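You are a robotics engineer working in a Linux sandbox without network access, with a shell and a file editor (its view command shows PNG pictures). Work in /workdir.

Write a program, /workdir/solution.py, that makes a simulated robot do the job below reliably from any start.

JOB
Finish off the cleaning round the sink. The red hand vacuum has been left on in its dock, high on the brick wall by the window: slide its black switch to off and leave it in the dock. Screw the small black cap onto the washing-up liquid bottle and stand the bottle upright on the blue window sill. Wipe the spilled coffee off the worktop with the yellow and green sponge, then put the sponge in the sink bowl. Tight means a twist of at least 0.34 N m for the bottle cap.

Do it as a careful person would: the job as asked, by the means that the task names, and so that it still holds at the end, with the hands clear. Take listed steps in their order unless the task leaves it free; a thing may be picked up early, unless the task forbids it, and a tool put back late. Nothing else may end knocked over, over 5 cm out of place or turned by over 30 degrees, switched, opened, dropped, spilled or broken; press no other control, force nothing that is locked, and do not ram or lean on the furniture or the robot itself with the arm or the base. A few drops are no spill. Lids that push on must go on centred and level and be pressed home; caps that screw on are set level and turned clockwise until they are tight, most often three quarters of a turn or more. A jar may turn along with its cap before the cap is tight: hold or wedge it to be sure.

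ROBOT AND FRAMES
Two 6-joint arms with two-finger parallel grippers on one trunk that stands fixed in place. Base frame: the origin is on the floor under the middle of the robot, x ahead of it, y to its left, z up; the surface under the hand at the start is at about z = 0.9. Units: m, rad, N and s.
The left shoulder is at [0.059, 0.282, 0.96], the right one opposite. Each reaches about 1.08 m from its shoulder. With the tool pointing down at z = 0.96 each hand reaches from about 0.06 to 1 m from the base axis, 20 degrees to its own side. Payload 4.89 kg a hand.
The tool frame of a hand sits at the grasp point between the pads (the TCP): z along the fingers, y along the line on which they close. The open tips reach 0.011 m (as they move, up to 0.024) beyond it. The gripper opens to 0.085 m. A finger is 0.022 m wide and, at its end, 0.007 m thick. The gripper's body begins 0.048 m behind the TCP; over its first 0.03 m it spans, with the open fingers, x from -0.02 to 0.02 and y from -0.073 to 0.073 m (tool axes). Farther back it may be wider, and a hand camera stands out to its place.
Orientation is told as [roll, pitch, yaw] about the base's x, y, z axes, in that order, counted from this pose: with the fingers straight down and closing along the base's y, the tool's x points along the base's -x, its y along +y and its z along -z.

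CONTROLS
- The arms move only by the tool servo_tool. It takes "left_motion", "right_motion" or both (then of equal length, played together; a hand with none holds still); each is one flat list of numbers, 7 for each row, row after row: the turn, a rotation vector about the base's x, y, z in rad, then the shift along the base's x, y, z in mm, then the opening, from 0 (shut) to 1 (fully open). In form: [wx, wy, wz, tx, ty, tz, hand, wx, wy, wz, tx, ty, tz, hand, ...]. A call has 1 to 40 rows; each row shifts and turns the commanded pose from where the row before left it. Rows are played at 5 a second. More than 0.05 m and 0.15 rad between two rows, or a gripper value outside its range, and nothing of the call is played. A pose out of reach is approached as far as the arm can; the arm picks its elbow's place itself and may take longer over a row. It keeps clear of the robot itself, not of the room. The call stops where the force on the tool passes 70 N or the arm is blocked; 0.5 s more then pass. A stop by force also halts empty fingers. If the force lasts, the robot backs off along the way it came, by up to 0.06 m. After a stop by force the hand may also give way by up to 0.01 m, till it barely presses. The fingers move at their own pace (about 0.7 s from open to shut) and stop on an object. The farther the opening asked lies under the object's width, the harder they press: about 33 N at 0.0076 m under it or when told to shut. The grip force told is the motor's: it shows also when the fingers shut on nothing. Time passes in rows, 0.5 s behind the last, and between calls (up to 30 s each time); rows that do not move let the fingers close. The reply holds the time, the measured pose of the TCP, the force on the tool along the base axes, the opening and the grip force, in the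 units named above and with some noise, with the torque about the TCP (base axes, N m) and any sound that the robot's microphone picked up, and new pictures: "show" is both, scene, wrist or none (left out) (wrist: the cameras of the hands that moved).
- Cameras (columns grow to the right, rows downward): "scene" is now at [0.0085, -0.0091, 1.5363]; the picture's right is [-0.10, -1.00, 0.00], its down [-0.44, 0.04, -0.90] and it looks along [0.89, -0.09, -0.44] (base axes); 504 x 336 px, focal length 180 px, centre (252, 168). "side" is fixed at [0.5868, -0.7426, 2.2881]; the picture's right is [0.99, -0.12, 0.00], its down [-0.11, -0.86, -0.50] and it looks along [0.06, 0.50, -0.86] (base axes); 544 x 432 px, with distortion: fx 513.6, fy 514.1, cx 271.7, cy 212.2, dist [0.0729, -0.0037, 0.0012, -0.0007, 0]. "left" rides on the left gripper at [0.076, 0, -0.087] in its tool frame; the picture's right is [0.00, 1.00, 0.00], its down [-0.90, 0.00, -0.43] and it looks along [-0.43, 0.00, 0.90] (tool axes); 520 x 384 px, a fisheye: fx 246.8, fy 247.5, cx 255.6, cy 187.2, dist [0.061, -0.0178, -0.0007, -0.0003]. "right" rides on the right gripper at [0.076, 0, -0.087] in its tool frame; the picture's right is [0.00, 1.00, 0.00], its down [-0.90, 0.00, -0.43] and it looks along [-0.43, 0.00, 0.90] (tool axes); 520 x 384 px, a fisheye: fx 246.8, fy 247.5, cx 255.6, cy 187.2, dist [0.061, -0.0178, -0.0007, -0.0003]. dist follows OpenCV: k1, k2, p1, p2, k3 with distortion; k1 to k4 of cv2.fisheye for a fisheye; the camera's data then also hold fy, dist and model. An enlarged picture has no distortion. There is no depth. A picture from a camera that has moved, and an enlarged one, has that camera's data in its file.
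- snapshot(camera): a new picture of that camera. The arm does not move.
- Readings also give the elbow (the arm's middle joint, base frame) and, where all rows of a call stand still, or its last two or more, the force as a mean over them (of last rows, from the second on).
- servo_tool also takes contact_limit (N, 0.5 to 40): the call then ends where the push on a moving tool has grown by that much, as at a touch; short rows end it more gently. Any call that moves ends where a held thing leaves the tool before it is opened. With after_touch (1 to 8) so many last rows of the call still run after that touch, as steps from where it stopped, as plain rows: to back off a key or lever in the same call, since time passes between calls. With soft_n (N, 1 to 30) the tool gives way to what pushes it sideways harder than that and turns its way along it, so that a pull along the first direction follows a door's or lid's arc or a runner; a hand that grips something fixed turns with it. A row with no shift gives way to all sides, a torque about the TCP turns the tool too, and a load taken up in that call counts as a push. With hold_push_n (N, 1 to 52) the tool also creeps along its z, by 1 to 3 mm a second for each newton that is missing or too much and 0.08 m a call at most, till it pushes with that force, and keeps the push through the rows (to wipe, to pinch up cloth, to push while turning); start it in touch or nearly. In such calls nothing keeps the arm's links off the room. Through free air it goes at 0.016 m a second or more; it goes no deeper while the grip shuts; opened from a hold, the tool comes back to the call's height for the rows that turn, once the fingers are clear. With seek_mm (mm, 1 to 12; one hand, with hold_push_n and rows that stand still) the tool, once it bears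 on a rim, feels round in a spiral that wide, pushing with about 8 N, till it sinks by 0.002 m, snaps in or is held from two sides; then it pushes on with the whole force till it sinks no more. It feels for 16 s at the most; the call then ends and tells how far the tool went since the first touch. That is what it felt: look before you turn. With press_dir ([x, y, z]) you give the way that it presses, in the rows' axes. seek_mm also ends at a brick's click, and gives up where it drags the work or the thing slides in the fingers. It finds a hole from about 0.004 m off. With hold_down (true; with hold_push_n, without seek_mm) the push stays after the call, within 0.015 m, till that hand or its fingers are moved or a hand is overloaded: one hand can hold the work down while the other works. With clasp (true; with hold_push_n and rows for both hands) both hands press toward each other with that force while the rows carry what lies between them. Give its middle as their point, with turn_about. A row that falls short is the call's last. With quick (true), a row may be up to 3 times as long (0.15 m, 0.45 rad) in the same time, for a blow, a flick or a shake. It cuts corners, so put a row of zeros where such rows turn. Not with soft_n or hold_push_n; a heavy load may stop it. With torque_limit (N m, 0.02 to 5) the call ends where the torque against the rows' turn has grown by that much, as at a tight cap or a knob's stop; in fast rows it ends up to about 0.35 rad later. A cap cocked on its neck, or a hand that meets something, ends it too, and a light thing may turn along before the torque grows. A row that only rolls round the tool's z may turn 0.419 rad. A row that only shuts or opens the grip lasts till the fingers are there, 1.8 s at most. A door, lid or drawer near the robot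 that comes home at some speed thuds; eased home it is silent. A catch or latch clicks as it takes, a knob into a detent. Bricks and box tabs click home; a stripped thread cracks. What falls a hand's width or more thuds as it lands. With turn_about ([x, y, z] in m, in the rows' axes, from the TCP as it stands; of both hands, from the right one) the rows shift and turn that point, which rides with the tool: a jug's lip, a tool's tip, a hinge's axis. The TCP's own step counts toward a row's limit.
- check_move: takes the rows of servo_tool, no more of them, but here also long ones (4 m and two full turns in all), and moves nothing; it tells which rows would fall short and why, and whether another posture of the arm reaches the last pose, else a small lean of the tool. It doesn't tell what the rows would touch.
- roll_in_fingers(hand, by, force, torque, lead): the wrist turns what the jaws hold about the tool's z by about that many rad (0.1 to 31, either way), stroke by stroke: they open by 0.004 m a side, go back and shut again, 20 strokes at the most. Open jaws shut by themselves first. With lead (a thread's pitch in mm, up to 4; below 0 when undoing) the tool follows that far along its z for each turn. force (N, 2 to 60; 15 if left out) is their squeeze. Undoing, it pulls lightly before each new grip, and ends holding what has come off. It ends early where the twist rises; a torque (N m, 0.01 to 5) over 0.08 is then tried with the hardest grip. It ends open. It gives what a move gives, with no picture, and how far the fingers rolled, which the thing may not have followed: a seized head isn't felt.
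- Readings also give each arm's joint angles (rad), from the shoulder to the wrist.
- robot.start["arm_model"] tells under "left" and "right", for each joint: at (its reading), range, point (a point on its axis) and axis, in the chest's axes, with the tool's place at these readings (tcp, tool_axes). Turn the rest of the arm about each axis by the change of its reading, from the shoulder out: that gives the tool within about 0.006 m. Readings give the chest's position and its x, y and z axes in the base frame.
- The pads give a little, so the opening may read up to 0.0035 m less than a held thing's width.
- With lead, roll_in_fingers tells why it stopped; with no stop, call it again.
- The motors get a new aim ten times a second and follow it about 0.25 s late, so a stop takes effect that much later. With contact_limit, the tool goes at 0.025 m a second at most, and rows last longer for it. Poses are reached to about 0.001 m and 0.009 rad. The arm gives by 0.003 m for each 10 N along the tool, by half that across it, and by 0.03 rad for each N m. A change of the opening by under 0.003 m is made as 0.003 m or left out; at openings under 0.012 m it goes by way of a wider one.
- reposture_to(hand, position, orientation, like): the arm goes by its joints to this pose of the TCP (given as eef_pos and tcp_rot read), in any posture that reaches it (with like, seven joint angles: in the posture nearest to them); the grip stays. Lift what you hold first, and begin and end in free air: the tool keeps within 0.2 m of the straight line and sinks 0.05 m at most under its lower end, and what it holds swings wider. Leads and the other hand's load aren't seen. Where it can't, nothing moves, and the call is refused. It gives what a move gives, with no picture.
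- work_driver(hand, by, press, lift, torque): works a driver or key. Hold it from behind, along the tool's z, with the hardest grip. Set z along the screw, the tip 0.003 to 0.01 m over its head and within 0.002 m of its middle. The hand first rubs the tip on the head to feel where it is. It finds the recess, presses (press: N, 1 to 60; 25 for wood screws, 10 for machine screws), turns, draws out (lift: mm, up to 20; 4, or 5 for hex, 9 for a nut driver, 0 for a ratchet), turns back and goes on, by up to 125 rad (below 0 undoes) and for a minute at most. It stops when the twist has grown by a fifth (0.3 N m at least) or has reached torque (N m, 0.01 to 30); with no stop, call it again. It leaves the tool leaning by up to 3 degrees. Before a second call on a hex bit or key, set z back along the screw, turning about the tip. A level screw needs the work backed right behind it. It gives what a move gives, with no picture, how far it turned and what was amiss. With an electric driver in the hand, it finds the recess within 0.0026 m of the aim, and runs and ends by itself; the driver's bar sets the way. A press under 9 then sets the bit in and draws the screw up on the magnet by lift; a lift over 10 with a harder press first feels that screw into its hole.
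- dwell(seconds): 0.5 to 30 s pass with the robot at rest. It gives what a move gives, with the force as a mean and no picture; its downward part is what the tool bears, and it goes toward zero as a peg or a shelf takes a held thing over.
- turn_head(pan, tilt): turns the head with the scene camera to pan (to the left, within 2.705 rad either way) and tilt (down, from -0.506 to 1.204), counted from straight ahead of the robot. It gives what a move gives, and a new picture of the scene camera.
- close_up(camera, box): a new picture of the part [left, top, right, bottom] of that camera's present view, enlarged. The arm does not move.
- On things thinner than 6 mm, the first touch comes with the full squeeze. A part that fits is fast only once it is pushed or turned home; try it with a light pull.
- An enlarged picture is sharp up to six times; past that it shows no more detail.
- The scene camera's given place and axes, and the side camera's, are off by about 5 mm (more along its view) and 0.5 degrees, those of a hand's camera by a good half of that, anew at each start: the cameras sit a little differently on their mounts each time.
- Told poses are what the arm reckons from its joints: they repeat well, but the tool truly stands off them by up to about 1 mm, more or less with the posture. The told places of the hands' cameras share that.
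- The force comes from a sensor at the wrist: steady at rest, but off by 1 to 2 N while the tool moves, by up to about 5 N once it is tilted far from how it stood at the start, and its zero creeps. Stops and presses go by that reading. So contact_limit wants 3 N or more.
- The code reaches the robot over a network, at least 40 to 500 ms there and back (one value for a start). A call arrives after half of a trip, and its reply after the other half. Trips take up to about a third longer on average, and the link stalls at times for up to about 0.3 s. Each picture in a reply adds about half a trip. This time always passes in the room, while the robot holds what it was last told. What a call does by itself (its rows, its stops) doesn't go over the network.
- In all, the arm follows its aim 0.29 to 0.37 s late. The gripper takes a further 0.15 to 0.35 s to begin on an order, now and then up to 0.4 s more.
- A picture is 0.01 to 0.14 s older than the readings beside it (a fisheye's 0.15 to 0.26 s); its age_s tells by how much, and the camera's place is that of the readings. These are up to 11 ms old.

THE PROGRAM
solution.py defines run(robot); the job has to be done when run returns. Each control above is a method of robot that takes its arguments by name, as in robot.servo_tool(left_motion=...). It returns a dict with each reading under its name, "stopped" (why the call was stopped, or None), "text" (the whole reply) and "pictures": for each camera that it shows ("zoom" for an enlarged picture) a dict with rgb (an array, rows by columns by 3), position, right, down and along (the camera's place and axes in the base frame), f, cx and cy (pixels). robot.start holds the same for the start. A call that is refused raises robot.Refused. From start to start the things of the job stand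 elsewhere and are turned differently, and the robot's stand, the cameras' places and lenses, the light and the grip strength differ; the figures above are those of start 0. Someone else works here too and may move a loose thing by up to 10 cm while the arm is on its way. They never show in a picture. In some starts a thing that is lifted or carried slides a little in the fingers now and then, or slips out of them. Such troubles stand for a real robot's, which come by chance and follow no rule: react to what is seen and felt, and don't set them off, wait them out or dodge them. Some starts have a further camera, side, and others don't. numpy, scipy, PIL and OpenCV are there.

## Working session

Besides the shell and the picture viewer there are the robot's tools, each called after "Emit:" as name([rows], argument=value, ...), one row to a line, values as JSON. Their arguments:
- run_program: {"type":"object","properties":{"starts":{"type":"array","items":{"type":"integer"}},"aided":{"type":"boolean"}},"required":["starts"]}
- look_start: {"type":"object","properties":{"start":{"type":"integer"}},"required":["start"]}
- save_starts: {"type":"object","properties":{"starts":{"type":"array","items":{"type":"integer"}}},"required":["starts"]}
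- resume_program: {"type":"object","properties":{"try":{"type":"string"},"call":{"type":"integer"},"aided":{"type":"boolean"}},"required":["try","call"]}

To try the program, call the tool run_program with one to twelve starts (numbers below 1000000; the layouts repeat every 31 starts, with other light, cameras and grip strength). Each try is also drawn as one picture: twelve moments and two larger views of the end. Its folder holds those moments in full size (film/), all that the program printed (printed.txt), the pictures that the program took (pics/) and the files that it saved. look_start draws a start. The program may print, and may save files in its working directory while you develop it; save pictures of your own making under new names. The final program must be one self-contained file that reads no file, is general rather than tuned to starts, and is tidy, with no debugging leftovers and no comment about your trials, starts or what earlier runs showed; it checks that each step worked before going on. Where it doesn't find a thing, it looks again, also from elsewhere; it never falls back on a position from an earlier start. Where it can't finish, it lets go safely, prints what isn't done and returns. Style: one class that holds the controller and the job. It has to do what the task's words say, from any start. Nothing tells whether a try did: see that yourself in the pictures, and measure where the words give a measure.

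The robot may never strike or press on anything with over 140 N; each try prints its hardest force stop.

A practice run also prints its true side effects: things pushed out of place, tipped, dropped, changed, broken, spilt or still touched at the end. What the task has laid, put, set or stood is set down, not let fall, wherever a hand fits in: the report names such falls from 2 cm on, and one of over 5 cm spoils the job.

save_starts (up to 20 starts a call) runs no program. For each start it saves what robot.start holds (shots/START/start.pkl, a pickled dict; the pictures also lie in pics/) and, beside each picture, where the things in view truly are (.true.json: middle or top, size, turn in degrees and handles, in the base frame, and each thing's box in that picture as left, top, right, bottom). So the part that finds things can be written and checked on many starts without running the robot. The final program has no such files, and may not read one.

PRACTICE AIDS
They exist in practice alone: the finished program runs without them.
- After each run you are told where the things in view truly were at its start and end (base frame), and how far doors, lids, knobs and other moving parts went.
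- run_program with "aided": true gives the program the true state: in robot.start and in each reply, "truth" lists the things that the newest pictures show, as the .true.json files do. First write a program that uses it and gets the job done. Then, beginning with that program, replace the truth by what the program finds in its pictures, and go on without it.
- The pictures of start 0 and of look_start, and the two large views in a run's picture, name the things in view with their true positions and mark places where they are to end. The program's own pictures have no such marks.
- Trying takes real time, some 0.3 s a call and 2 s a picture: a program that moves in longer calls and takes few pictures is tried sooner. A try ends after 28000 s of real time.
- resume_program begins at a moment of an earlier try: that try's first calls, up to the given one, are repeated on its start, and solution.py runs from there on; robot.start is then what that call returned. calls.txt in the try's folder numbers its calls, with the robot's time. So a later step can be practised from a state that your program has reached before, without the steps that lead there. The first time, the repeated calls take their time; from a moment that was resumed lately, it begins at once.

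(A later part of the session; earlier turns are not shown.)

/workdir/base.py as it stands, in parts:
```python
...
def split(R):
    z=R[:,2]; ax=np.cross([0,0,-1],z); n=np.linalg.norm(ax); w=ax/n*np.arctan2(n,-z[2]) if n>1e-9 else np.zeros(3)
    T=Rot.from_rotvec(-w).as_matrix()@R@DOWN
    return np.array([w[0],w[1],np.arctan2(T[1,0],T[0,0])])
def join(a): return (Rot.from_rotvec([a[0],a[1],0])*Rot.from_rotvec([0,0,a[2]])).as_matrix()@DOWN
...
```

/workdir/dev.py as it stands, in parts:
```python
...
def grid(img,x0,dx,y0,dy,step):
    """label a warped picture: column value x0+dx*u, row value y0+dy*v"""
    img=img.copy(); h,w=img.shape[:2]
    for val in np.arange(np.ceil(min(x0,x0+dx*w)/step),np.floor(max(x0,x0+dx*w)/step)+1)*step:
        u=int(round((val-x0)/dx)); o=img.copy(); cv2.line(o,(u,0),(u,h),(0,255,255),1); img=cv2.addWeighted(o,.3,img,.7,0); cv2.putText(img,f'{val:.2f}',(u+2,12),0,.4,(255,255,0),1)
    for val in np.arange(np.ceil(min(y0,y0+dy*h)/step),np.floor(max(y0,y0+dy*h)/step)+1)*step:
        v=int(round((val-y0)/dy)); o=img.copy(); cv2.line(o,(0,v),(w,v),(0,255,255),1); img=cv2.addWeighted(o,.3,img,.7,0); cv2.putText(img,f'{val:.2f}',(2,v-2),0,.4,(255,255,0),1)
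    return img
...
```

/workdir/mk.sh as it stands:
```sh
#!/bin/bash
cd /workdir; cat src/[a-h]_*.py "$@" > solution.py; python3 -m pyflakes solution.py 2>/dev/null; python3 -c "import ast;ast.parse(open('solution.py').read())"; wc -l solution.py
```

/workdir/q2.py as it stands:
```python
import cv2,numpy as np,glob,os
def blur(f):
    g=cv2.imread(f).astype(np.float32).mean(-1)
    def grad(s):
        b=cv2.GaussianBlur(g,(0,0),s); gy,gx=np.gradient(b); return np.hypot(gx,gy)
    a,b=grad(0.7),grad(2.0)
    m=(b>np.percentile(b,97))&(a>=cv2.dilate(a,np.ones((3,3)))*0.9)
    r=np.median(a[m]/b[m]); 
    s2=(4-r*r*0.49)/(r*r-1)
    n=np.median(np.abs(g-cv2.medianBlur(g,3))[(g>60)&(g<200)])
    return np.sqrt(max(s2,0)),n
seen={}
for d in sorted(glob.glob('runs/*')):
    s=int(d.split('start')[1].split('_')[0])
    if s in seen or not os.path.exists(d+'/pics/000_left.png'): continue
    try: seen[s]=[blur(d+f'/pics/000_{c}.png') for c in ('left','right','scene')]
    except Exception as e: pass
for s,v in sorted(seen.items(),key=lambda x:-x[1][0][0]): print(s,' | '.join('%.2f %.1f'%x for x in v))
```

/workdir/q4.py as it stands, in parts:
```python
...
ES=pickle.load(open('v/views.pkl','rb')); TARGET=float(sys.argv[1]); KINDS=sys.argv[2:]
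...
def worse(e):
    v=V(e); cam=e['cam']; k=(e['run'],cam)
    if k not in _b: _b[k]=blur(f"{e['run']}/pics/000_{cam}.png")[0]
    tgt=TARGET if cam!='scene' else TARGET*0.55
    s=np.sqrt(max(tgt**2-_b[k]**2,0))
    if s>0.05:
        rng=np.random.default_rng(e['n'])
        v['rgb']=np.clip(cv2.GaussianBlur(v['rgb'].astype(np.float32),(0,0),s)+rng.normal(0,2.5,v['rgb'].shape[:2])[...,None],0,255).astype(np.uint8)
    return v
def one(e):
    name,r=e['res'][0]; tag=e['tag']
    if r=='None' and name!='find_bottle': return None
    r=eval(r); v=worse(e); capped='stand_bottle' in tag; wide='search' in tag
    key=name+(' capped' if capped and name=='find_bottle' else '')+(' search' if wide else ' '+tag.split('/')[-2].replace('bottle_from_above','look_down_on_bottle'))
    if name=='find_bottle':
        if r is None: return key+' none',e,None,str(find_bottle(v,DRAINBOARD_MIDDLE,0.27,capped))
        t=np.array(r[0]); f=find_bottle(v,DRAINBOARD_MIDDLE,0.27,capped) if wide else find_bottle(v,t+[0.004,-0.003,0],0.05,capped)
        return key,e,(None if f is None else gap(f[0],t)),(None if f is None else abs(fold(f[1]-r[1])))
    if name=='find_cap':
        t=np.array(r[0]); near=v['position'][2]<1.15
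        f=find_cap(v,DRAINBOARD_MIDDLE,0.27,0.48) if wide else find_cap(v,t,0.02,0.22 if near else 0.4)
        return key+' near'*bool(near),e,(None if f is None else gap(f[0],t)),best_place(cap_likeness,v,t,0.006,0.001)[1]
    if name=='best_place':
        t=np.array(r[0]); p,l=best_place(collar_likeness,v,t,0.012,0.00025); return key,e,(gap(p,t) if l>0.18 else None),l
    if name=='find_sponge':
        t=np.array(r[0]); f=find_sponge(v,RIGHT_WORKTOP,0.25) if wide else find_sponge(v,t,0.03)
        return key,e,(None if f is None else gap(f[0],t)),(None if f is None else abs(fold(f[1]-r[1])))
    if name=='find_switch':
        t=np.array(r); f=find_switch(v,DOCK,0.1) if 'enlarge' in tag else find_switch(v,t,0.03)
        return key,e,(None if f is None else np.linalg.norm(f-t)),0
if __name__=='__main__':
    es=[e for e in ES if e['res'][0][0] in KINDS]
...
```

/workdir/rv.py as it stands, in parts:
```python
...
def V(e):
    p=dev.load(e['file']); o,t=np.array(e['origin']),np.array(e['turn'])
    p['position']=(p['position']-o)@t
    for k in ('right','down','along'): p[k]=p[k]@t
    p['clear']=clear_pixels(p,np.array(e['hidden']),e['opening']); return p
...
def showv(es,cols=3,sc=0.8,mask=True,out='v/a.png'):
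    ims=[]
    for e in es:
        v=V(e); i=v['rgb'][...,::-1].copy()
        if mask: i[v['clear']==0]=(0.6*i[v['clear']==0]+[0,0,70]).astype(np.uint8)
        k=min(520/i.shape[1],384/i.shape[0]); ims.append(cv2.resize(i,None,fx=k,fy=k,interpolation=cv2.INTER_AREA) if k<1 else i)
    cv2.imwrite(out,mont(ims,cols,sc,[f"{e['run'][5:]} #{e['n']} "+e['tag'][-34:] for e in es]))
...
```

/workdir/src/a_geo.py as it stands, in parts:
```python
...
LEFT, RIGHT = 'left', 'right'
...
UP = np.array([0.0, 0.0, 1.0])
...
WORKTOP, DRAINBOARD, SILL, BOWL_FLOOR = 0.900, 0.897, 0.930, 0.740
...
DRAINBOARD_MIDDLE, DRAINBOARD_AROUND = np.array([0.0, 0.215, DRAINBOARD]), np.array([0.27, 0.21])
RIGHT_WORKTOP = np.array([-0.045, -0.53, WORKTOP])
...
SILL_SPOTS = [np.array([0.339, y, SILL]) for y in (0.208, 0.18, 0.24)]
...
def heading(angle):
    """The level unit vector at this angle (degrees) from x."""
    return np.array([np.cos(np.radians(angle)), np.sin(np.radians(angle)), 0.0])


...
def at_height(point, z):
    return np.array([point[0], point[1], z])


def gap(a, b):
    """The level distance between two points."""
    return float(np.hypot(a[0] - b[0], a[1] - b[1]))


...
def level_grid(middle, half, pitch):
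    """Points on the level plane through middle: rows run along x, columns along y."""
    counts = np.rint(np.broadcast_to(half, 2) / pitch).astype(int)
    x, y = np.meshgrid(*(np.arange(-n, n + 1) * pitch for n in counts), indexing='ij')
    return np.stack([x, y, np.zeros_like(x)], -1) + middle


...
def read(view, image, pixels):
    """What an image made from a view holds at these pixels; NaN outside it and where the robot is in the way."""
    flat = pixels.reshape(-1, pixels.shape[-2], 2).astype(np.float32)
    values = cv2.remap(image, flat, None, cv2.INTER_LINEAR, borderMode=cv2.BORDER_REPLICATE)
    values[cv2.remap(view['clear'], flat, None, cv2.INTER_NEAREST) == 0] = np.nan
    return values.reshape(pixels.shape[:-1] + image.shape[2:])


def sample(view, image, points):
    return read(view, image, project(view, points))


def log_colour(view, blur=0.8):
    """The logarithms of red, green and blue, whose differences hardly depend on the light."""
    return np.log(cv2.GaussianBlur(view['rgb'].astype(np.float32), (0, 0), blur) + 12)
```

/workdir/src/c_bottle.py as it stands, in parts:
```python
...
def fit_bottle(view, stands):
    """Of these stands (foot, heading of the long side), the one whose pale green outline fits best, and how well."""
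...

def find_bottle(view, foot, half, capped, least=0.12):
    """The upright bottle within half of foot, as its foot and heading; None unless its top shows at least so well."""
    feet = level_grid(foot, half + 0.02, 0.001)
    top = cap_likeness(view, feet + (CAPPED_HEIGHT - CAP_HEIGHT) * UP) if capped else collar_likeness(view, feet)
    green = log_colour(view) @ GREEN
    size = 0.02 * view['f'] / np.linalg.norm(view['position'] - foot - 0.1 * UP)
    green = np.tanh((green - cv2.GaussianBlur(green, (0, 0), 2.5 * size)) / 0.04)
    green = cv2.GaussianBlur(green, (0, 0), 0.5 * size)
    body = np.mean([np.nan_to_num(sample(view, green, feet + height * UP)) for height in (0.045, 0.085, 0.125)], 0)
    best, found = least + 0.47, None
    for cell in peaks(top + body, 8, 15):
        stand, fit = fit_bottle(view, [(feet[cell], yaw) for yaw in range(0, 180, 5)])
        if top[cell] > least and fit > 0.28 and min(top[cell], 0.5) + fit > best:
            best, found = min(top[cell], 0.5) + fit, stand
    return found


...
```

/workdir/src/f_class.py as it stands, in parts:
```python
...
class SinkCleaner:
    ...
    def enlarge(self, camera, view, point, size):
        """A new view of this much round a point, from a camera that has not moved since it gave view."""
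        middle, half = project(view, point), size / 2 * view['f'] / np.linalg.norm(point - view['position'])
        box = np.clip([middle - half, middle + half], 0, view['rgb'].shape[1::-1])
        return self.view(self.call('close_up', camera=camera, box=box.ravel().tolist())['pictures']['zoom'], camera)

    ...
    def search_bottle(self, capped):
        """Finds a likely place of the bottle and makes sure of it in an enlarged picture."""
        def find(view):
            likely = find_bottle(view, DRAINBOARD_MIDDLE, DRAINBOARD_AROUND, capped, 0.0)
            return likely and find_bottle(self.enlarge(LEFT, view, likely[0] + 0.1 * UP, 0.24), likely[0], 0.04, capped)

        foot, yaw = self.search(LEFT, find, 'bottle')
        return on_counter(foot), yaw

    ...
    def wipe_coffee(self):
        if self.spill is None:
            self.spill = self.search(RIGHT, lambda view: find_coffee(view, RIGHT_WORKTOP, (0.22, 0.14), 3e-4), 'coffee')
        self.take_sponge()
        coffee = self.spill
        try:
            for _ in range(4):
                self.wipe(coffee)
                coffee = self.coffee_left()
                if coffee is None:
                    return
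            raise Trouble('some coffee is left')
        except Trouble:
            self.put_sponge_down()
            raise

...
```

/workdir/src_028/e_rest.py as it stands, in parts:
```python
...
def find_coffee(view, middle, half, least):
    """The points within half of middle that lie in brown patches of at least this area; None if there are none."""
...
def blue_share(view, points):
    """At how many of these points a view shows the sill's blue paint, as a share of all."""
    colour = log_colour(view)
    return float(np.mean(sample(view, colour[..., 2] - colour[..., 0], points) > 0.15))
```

Emit:
resume_program(try="027_start22", call=109, aided=true)

```text
start 22: the program ran to its end; ended at 218 s after 13 calls; force stops 0; side effects: sponge was laid on the spill, not wiped over it; picture: runs/030_start22/film.png
truly, at the start (base frame, m): vacuum switch middle [0.809, -0.442, 1.683], slid to 0.009 (shut 0.0, open 0.009); washing-up liquid bottle middle [0.512, 0.195, 0.985], turned 122.0 degrees; window sill top [0.974, 0.05, 0.93], turned -90.0 degrees; sponge middle [0.71, -0.397, 0.916]; sink bowl top [0.631, -0.121, 0.74], turned -90.0 degrees; bottle cap middle [0.53, 0.34, 0.907], turned -90.0 degrees; roll of freezer bags middle [0.743, 0.553, 1.255], turned -90.0 degrees; tap spout middle [0.762, 0.033, 1.148], turned to 0.0 degrees (shut -15.0, open 95.0); waste knob middle [0.468, 0.079, 0.908], turned to -0.0 degrees (shut 0.0, open 70.0); roll of bin bags middle [0.743, 0.602, 1.257], turned -90.0 degrees; ice cube bag box middle [0.742, 0.602, 1.295], turned 0.0 degrees; washing soda box middle [0.685, 0.684, 1.298], turned -90.0 degrees; tap lever middle [0.784, -0.007, 1.012], turned to 0.0 degrees (shut 0.0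, open 30.0); soap pump middle [0.896, 0.496, 1.134], slid to -0.0 (shut 0.0, open 0.013)
truly, at the end (base frame, m): vacuum switch middle [0.811, -0.442, 1.674], slid to -0.0 (shut 0.0, open 0.009); washing-up liquid bottle middle [0.614, 0.189, 0.985], turned -153.0 degrees; window sill top [0.974, 0.05, 0.93], turned -90.0 degrees; sponge middle [0.71, -0.397, 0.916]; sink bowl top [0.631, -0.121, 0.74], turned -90.0 degrees; bottle cap middle [0.614, 0.189, 1.067], turned 121.0 degrees; waste knob middle [0.468, 0.079, 0.908], turned to -0.0 degrees (shut 0.0, open 70.0); tap spout middle [0.762, 0.033, 1.148], turned to 0.0 degrees (shut -15.0, open 95.0); roll of freezer bags middle [0.743, 0.553, 1.255], turned -90.0 degrees
truly, parts that move: vacuum switch slides from 0 (shut) to 9 (open) mm: 9 at the start, -0 to 9 on the way, -0 at the end; tap spout turns from -15 (shut) to 95 (open) degrees: 0 at the start, 0 to 0 on the way, 0 at the end; waste knob turns from 0 (shut) to 70 (open) degrees: -0 at the start, -0 to -0 on the way, -0 at the end; tap lever turns from 0 (shut) to 30 (open) degrees: 0 at the start, 0 to 0 on the way, 0 at the end; soap pump slides from 0 (shut) to 13 (open) mm: -0 at the start, -0 to -0 on the way, -0 at the end; tap temperature collar turns from -30 (shut) to 45 (open) degrees: -0 at the start, -0 to -0 on the way, -0 at the end; right stop valve turns from 0 (shut) to 360 (open) degrees: 360 at the start, 360 to 360 on the way, 360 at the end
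b7>5/0.60/0.38/8 | b6>6/0.40/0.32/3 | b7>5/0.66/0.45/3 | b- | b-
#13 t=218 END
```

```bash
cd /workdir && python3 - <<'E'
import glob
def rep(a,b):
    f=[f for f in glob.glob('src/*.py') if a in open(f).read()][0]; s=open(f).read(); assert s.count(a)==1; open(f,'w').write(s.replace(a,b))
rep('''        """Finds a likely place of the bottle and makes sure of it in an enlarged picture."""
        def find(view):
            likely = find_bottle(view, DRAINBOARD_MIDDLE, DRAINBOARD_AROUND, capped, 0.0)
            return likely and find_bottle(self.enlarge(LEFT, view, likely[0] + 0.1 * UP, 0.24), likely[0], 0.04, capped)
''','''        """Finds the bottle; where it shows only faintly, an enlarged picture has to bear it out."""
        def find(view):
            likely = find_bottle(view, DRAINBOARD_MIDDLE, DRAINBOARD_AROUND, capped, 0.0)
            if likely is None or find_bottle(view, likely[0], 0.0, capped, 0.18):
                return likely
            return find_bottle(self.enlarge(LEFT, view, likely[0] + 0.1 * UP, 0.24), likely[0], 0.04, capped)
''')
E
sed -e 's/^    return v$/    rng=np.random.default_rng(e["n"]+len(e["run"])*1000+int(e["run"].split("start")[1])); g=rng.choice([0.7,1.3])*np.exp(rng.choice([-0.05,0.05],3)); v["rgb"]=np.clip(v["rgb"]*g+rng.normal(0,4,v["rgb"].shape[:2])[...,None]+rng.normal(0,2,v["rgb"].shape),0,255).astype(np.uint8)\n    return v/' \
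 -e 's/find_bottle(v,DRAINBOARD_MIDDLE,0.27,capped) if wide/find_bottle(v,DRAINBOARD_MIDDLE,DRAINBOARD_AROUND,capped,0.0) if wide/' -e 's/find_cap(v,DRAINBOARD_MIDDLE,0.27,0.48)/find_cap(v,DRAINBOARD_MIDDLE,DRAINBOARD_AROUND,0.44)/' q4.py > q8.py
python3 - <<'E'
s=open('/workdir/q8.py').read()
s=s.replace("if __name__=='__main__':","""    if name=='find_coffee':
        if wide: c=find_coffee(v,RIGHT_WORKTOP,(0.22,0.14),3e-4); c0=find_coffee(V(e),RIGHT_WORKTOP,(0.22,0.14),3e-4); return key,e,(None if c is None else max(np.abs(c.min(0)-c0.min(0)).max(),np.abs(c.max(0)-c0.max(0)).max())),(0 if c is None else len(c)/len(c0))
        if 'coffee_left' in tag: c=find_coffee(v,at_height(v['position']-[0.09-0.076,0,0],WORKTOP),0.075,6e-5); return key,e,(0 if c is None else None),(0 if c is None else len(c))
    if name=='bottle_stands_at' and tag.endswith('sill/look') and v['position'][0]>0.05:
        s=SILL_SPOTS[0]; f=fit_bottle(v,[(s+k*heading(90),0.0) for k in np.linspace(-0.008,0.008,9)])[1]; return key,e,(0 if f>0.3 else None),f
    if name=='blue_share' and 'free_spot' in tag:
        f=blue_share(v,level_grid(SILL_SPOTS[0],(0.02,0.05),0.002)); return key,e,(0 if f>0.7 else None),f
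if __name__=='__main__':""")
open('/workdir/q8.py','w').write(s)
E
time python3 q8.py 0 find_bottle find_cap best_place find_sponge find_switch find_coffee bottle_stands_at blue_share
```

```text
best_place measure_neck                            n 100 missed 0 err mm med 0.0 max 0.4 extra [0.46 0.52 0.61 0.66 0.73] []
blue_share free_spot_on_sill                       n 50 missed 0 err mm med 0.0 max 0.0 extra [1. 1. 1. 1. 1.] []
bottle_stands_at stand_bottle_on_sill              n 44 missed 3 err mm med 0.0 max 0.0 extra [0.22 0.41 0.69 0.78 0.85] [('018_8143', 122), ('020_126', 130), ('020_127', 132)]
find_bottle approach                               n 108 missed 9 err mm med 0.0 max 1.4 extra [ 0.  0.  0. 10. 75.] [('016_15', 39), ('016_16', 36), ('016_16', 60), ('016_18', 36), ('018_1031', 39), ('020_129', 35), ('020_132', 36), ('021_12207', 42)]
find_bottle capped look_down_on_bottle             n 50 missed 12 err mm med 0.0 max 1.4 extra [ 0.   0.   2.5  5.  15. ] [('016_18', 112), ('017_23', 110), ('017_24', 106), ('017_26', 110), ('017_28', 108), ('017_29', 123), ('018_6111', 110), ('020_131', 134)]
find_bottle capped search                          n 44 missed 7 err mm med 0.0 max 141.5 extra [ 0.  0.  0. 10. 50.] [('017_25', 108), ('017_29', 121), ('018_1031', 107), ('018_2047', 110), ('018_4079', 106), ('020_7127', 108), ('021_10175', 111), ('021_14239', 110)]
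find_bottle capped search none []
find_bottle look_down_on_bottle                    n 102 missed 29 err mm med 0.0 max 1.0 extra [ 0.  0.  0. 10. 20.] [('016_19', 53), ('016_19', 56), ('016_20', 52), ('016_20', 55), ('016_22', 50), ('016_22', 53), ('017_23', 52), ('017_25', 51)]
find_bottle search                                 n 54 missed 5 err mm med 0.0 max 220.8 extra [ 0.  0.  0. 10. 35.] [('016_18', 32), ('016_20', 34), ('017_24', 29), ('018_4079', 31), ('027_10', 33), ('027_21', 32)]
find_bottle search none [('016_start19', 33, '(array([0.078, 0.316, 0.897]), 20)'), ('020_start125', 31, '(array([0.058, 0.324, 0.897]), 105)'), ('020_start125', 59, '(array([0.058, 0.324, 0.897]), 110)'), ('021_start11191', 34, '(array([-0.001,  0.286,  0.897]), 140)')]
find_cap approach                                  n 50 missed 0 err mm med 0.0 max 1.4 extra [0.58 0.6  0.63 0.66 0.67] []
find_cap approach near                             n 50 missed 0 err mm med 0.0 max 1.4 extra [0.43 0.44 0.47 0.49 0.55] []
find_cap search                                    n 54 missed 4 err mm med 0.0 max 3.2 extra [0.42 0.45 0.53 0.62 0.71] [('017_28', 33), ('018_7127', 31), ('020_127', 35), ('027_22', 35)]
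find_coffee coffee_left                            n 26 missed 0 err mm med 0.0 max 0.0 extra [0. 0. 0. 0. 0.] []
find_coffee search                                 n 50 missed 0 err mm med 0.0 max 140.0 extra [0.98 0.99 1.   1.01 1.07] [('016_20', 132), ('016_22', 130)]
find_sponge approach                               n 100 missed 0 err mm med 0.0 max 2.0 extra [0. 0. 0. 0. 4.] []
find_sponge put_sponge_in_bowl                     n 24 missed 0 err mm med 0.0 max 2.0 extra [0. 0. 0. 8. 8.] []
find_sponge search                                 n 50 missed 0 err mm med 0.0 max 2.8 extra [0. 0. 0. 0. 0.] []
find_sponge sees_sponge_in_bowl                    n 26 missed 0 err mm med 0.0 max 2.0 extra [0. 0. 0. 2. 8.] []
find_switch sight_switch                           n 150 missed 0 err mm med 0.5 max 1.6 extra [0. 0. 0. 0. 0.] []
find_switch spot_switch                            n 50 missed 0 err mm med 0.5 max 1.1 extra [0. 0. 0. 0. 0.] []
real	2m2.019s
user	3m50.275s
sys	0m8.071s
```

```bash
cd /workdir && cat > q9.py <<'E'
import sys; sys.argv=[sys.argv[0],'0']
from q4 import *
es=[e for e in ES if e['res'][0][0]=='find_bottle' and e['res'][0][1]!='None']
def kind(e): return ('c' if 'stand_bottle' in e['tag'] else 'u')+' '+('search' if 'search' in e['tag'] else 'approach' if 'approach' in e['tag'] else 'down')
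def dist(v,mode,seed):
    rng=np.random.default_rng(seed); i=v['rgb'].astype(np.float32)
    if mode=='dark': i=i*0.7
    if mode=='bright': i=i*1.3
    if mode=='cast': i=i*np.exp(rng.choice([-0.05,0.05],3))
    if mode=='grain': i=i+rng.normal(0,4,i.shape[:2])[...,None]
    if mode=='chroma': i=i+rng.normal(0,2,i.shape)
    return dict(v,rgb=np.clip(np.rint(i),0,255).astype(np.uint8))
MODES=['none','dark','bright','cast','grain','chroma']
def f(e):
    r=eval(e['res'][0][1]); v=V(e)
    return [fit_bottle(dist(v,m,e['n']+int(e['run'].split('start')[1])),[(np.array(r[0]),r[1])])[1] for m in MODES]
if __name__=='__main__':
    with mp.Pool(2) as p: R=np.array(p.map(f,es,8))
    for k in sorted(set(map(kind,es))):
        m=np.array([kind(e)==k for e in es]); print(k,m.sum(),' '.join(f'{n} {np.percentile(R[m,i],[0,10,50]).round(2)}' for i,n in enumerate(MODES)))
    o=np.argsort(R[:,0])[:8]; print([(es[i]['run'][5:],es[i]['n'],kind(es[i]),R[i,0].round(2)) for i in o]); showv([es[i] for i in o[:6]],3,1.0)
    ns=[]
    for d in sorted(set(e['run'] for e in es)):
        i=cv2.imread(d+'/pics/000_left.png').astype(np.float32); g=i@np.float32([-0.4,1,-0.6]); ns.append(np.std((g-cv2.GaussianBlur(g,(0,0),1.5))[100:180,200:320]))
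    print('green noise',np.percentile(ns,[0,10,50,90,100]).round(2))
E
python3 q9.py
```

```text
c down 50 none [0.33 0.37 0.41] dark [0.32 0.36 0.41] bright [0.24 0.32 0.4 ] cast [0.14 0.22 0.41] grain [0.33 0.37 0.41] chroma [0.32 0.37 0.42]
c search 44 none [0.31 0.43 0.5 ] dark [0.31 0.42 0.49] bright [0.19 0.27 0.44] cast [0.07 0.19 0.49] grain [0.32 0.43 0.5 ] chroma [0.34 0.43 0.5 ]
u approach 108 none [0.33 0.45 0.6 ] dark [0.33 0.45 0.59] bright [0.17 0.36 0.54] cast [0.25 0.41 0.58] grain [0.34 0.46 0.6 ] chroma [0.29 0.45 0.59]
u down 102 none [0.33 0.46 0.51] dark [0.33 0.45 0.5 ] bright [0.14 0.33 0.5 ] cast [0.14 0.37 0.51] grain [0.33 0.46 0.52] chroma [0.32 0.45 0.51]
u search 54 none [0.34 0.48 0.6 ] dark [0.33 0.47 0.59] bright [0.12 0.41 0.61] cast [0.19 0.32 0.6 ] grain [0.34 0.48 0.6 ] chroma [0.32 0.47 0.6 ]
[('016_start20', 109, 'c search', np.float64(0.31)), ('016_start20', 111, 'c down', np.float64(0.33)), ('016_start18', 50, 'u down', np.float64(0.33)), ('017_start29', 35, 'u approach', np.float64(0.33)), ('020_start129', 31, 'u search', np.float64(0.34)), ('027_start22', 110, 'c down', np.float64(0.34)), ('016_start16', 58, 'u approach', np.float64(0.34)), ('027_start10', 33, 'u search', np.float64(0.34))]
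green noise [0.55 0.6  0.75 1.18 1.27]
```

View /workdir/v/a.png

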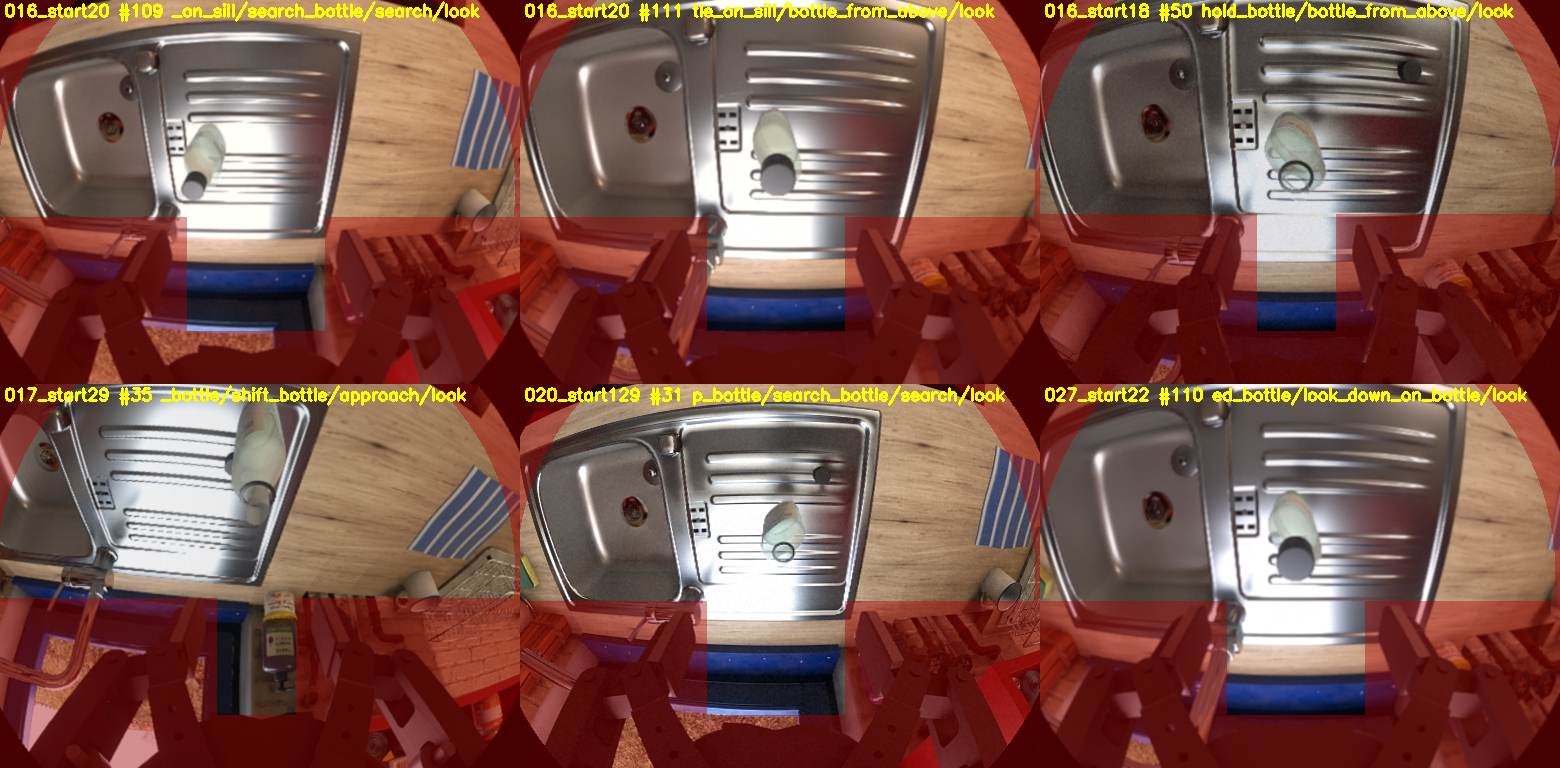

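```bash
cd /workdir && python3 - <<'E'
import glob
def rep(a,b):
    f=[f for f in glob.glob('src/*.py') if a in open(f).read()][0]; s=open(f).read(); assert s.count(a)==1; open(f,'w').write(s.replace(a,b))
rep('''def find_bottle(view, foot, half, capped, least=0.12):
    """The upright bottle within half of foot, as its foot and heading; None unless its top shows at least so well."""
''','''def find_bottle(view, foot, half, capped, least_top=0.12, least_fit=0.1):
    """The upright bottle within half of foot, as its foot and heading; None unless top and outline show well enough."""
''')
rep("best, found = least + 0.47, None","best, found = least_top + 0.47, None")
rep("if top[cell] > least and fit > 0.28 and","if top[cell] > least_top and fit > least_fit and")
rep('''            likely = find_bottle(view, DRAINBOARD_MIDDLE, DRAINBOARD_AROUND, capped, 0.0)
            if likely is None or find_bottle(view, likely[0], 0.0, capped, 0.18):
                return likely
            return find_bottle(self.enlarge(LEFT, view, likely[0] + 0.1 * UP, 0.24), likely[0], 0.04, capped)
''','''            likely = find_bottle(view, DRAINBOARD_MIDDLE, DRAINBOARD_AROUND, capped, least_top=0.0, least_fit=0.25)
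            if likely is None or find_bottle(view, likely[0], 0.0, capped, least_top=0.18, least_fit=0.28):
                return likely
            zoom = self.enlarge(LEFT, view, likely[0] + 0.1 * UP, 0.24)
            return find_bottle(zoom, likely[0], 0.04, capped, least_fit=0.25)
''')
E
cat > q10.py <<'E'
from q9 import *
loc=[e for e in es if 'search' not in e['tag']]
def g(e):
    r=eval(e['res'][0][1]); v=V(e); t=np.array(r[0]); c='stand_bottle' in e['tag']; seed=e['n']+int(e['run'].split('start')[1]); rng=np.random.default_rng(seed)
    half=0.03 if 'approach' in e['tag'] else 0.05
    hit=[(lambda f: f is not None and gap(f[0],t)<0.004)(find_bottle(dist(v,m,seed),t+[0.003,0.004,0],half,c)) for m in ('none','bright','cast')]
    a=rng.integers(4)*90; away=t+heading(a)*(half+0.035)+heading(a+90)*rng.uniform(-0.03,0.03)
    f=find_bottle(v,away,half,c)
    return hit,(None if f is None else (e['run'][5:],e['n'],kind(e),round(gap(f[0],t),3),round(gap(f[0],away),3)))
def h(e):
    prev=[x for x in ES if x['run']==e['run'] and x['n']<e['n'] and x['res'][0][0]=='find_bottle' and x['res'][0][1]!='None'][-1]
    t,yaw=eval(prev['res'][0][1]); t=np.array(t); v=V(e); seed=e['n']+int(e['run'].split('start')[1])
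    def fit(v,t): return fit_bottle(v,[(t+k*heading(yaw+90),yaw) for k in np.linspace(-0.008,0.008,9)])[1]
    return [fit(dist(v,m,seed),t) for m in ('none','bright','cast')]+[max(fit(v,t+s*d*heading(yaw+90)) for s in (-1,1)) for d in (0.02,0.03,0.05)]+[max(fit(v,t+s*0.06*heading(yaw)) for s in (-1,1))]
with mp.Pool(2) as p:
    R=p.map(g,loc,8); print(len(R),'hits',np.sum([r[0] for r in R],0),'false',[r[1] for r in R if r[1]])
    S=np.array(p.map(h,[e for e in ES if e['res'][0][0]=='bottle_stands_at' and V(e)['position'][0]<0.05]))
    print(len(S)); print(np.percentile(S,[0,10,50,90,100],axis=0).round(2))
E
time python3 q10.py
```

```text
260 hits [260 259 260] false []
50
[[ 0.4   0.39  0.39  0.03 -0.02 -0.03  0.26]
 [ 0.45  0.47  0.41  0.1   0.02  0.03  0.29]
 [ 0.57  0.57  0.56  0.18  0.11  0.06  0.39]
 [ 0.71  0.68  0.7   0.31  0.17  0.11  0.59]
 [ 0.76  0.77  0.77  0.42  0.28  0.2   0.66]]
real	1m50.825s
user	3m32.833s
sys	0m1.138s
```

```bash
cd /workdir && cat > q11.py <<'E'
from q9 import *
cs=[e for e in ES if e['res'][0][0]=='find_coffee' and 'search' in e['tag']]
for m in ('none','bright','dark','cast','chroma'):
    out=[]
    for e in cs:
        view=dist(V(e),m,e['n']); grid = level_grid(RIGHT_WORKTOP,(0.22,0.14), 0.002)
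        colour = sample(view, log_colour(view, 1.2), grid)
        red, green, blue = np.moveaxis(np.nan_to_num(colour - np.nanmedian(colour, (0, 1))), -1, 0)
        brown = ((red - blue > 0.25) & (red - green > 0.08) & (green - blue > 0.08)).astype(np.uint8)
        _, labels, patches, _ = cv2.connectedComponentsWithStats(brown)
        o=np.argsort(-patches[1:,4])+1
        out.append((int(patches[o[0],4]),int(patches[o[1],4]) if len(o)>1 else 0,grid[labels==o[1]].mean(0)[:2].round(2).tolist() if len(o)>1 else None,grid[labels==o[0]].mean(0)[:2].round(2).tolist(),e['run'][5:]))
    print(m,min(x[0] for x in out),sorted(out,key=lambda x:-x[1])[:4])
E
python3 q11.py
```

```text
none 1167 [(1347, 63, [0.05, -0.48], [-0.11, -0.5], '016_start22'), (1342, 49, [0.05, -0.58], [-0.11, -0.51], '016_start17'), (1378, 43, [0.01, -0.48], [-0.11, -0.51], '017_start28'), (1364, 42, [0.05, -0.52], [-0.11, -0.5], '018_start1031')]
bright 1175 [(1351, 75, [0.05, -0.58], [-0.11, -0.51], '016_start17'), (1351, 74, [0.05, -0.48], [-0.11, -0.5], '016_start22'), (1358, 68, [0.06, -0.48], [-0.11, -0.5], '020_start130'), (1371, 66, [0.05, -0.52], [-0.11, -0.5], '018_start1031')]
dark 1151 [(1335, 37, [0.05, -0.47], [-0.11, -0.5], '016_start22'), (1330, 20, [0.05, -0.58], [-0.11, -0.51], '016_start17'), (1367, 15, [0.01, -0.49], [-0.11, -0.51], '017_start28'), (1357, 14, [0.11, -0.5], [-0.11, -0.51], '020_start127')]
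cast 1163 [(1351, 62, [0.06, -0.48], [-0.11, -0.5], '021_start130'), (1342, 52, [0.05, -0.58], [-0.11, -0.51], '016_start17'), (1341, 48, [0.05, -0.48], [-0.11, -0.5], '016_start22'), (1210, 34, [-0.14, -0.63], [-0.12, -0.5], '016_start20')]
chroma 1167 [(1344, 49, [0.05, -0.58], [-0.11, -0.51], '016_start17'), (1210, 49, [-0.14, -0.63], [-0.12, -0.5], '016_start20'), (1347, 42, [0.05, -0.47], [-0.11, -0.5], '016_start22'), (1351, 39, [0.06, -0.48], [-0.11, -0.5], '027_start22')]
```

```bash
cd /workdir && sed -i 's/(0.22, 0.14), 3e-4)/(0.22, 0.14), 1e-3)/' src/f_class.py && diff <(cat src_028/[a-h]_*.py) <(cat src/[a-h]_*.py); awk 'length>120' src/*.py; ./mk.sh hook.py
```

```text
19c19
< DRAINBOARD_MIDDLE = np.array([0.0, 0.215, DRAINBOARD])
---
> DRAINBOARD_MIDDLE, DRAINBOARD_AROUND = np.array([0.0, 0.215, DRAINBOARD]), np.array([0.27, 0.21])
384,385c384,385
< def find_bottle(view, foot, half, capped):
<     """The bottle standing upright within half of foot, as its foot and heading; None if it isn't seen."""
---
> def find_bottle(view, foot, half, capped, least_top=0.12, least_fit=0.1):
>     """The upright bottle within half of foot, as its foot and heading; None unless top and outline show well enough."""
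393,394c393,394
<     best, found = 0.65, None
<     for cell in peaks(top + body, 5, 15):
---
>     best, found = least_top + 0.47, None
>     for cell in peaks(top + body, 8, 15):
396c396
<         if top[cell] > 0.18 and fit > 0.28 and min(top[cell], 0.5) + fit > best:
---
>         if top[cell] > least_top and fit > least_fit and min(top[cell], 0.5) + fit > best:
405,406c405,406
<     for cell in peaks(score, 3, 41):
<         if score[cell] > least and gap(feet[cell], WASTE_KNOB) > 0.03:
---
>     for cell in peaks(score, 4, 41):
>         if score[cell] > least and all(gap(feet[cell], place) > radius + 0.015 for place, radius in FITTINGS):
772c772,780
<         foot, yaw = self.search(LEFT, lambda view: find_bottle(view, DRAINBOARD_MIDDLE, 0.27, capped), 'bottle')
---
>         """Finds the bottle; where it shows only faintly, an enlarged picture has to bear it out."""
>         def find(view):
>             likely = find_bottle(view, DRAINBOARD_MIDDLE, DRAINBOARD_AROUND, capped, least_top=0.0, least_fit=0.25)
>             if likely is None or find_bottle(view, likely[0], 0.0, capped, least_top=0.18, least_fit=0.28):
>                 return likely
>             zoom = self.enlarge(LEFT, view, likely[0] + 0.1 * UP, 0.24)
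>             return find_bottle(zoom, likely[0], 0.04, capped, least_fit=0.25)
> 
>         foot, yaw = self.search(LEFT, find, 'bottle')
774a783,793
>     def search_cap(self, bottle):
>         """Finds the cap's foot; a faint likeness will do only if no lookout shows a clear one."""
>         def search(least):
>             return self.search(LEFT, lambda view: find_cap(view, DRAINBOARD_MIDDLE, DRAINBOARD_AROUND, least), 'cap',
>                                bottle_balls(bottle))[0]
> 
>         try:
>             return search(0.52)
>         except Trouble:
>             return search(0.44)
> 
930,931c949
<         cap, _ = self.search(LEFT, lambda view: find_cap(view, DRAINBOARD_MIDDLE, 0.27, 0.48), 'cap',
<                              bottle_balls(bottle[0]))
---
>         cap = self.search_cap(bottle[0])
1079c1097
<             self.spill = self.search(RIGHT, lambda view: find_coffee(view, RIGHT_WORKTOP, (0.22, 0.14), 3e-4), 'coffee')
---
>             self.spill = self.search(RIGHT, lambda view: find_coffee(view, RIGHT_WORKTOP, (0.22, 0.14), 1e-3), 'coffee')
1226 solution.py
```

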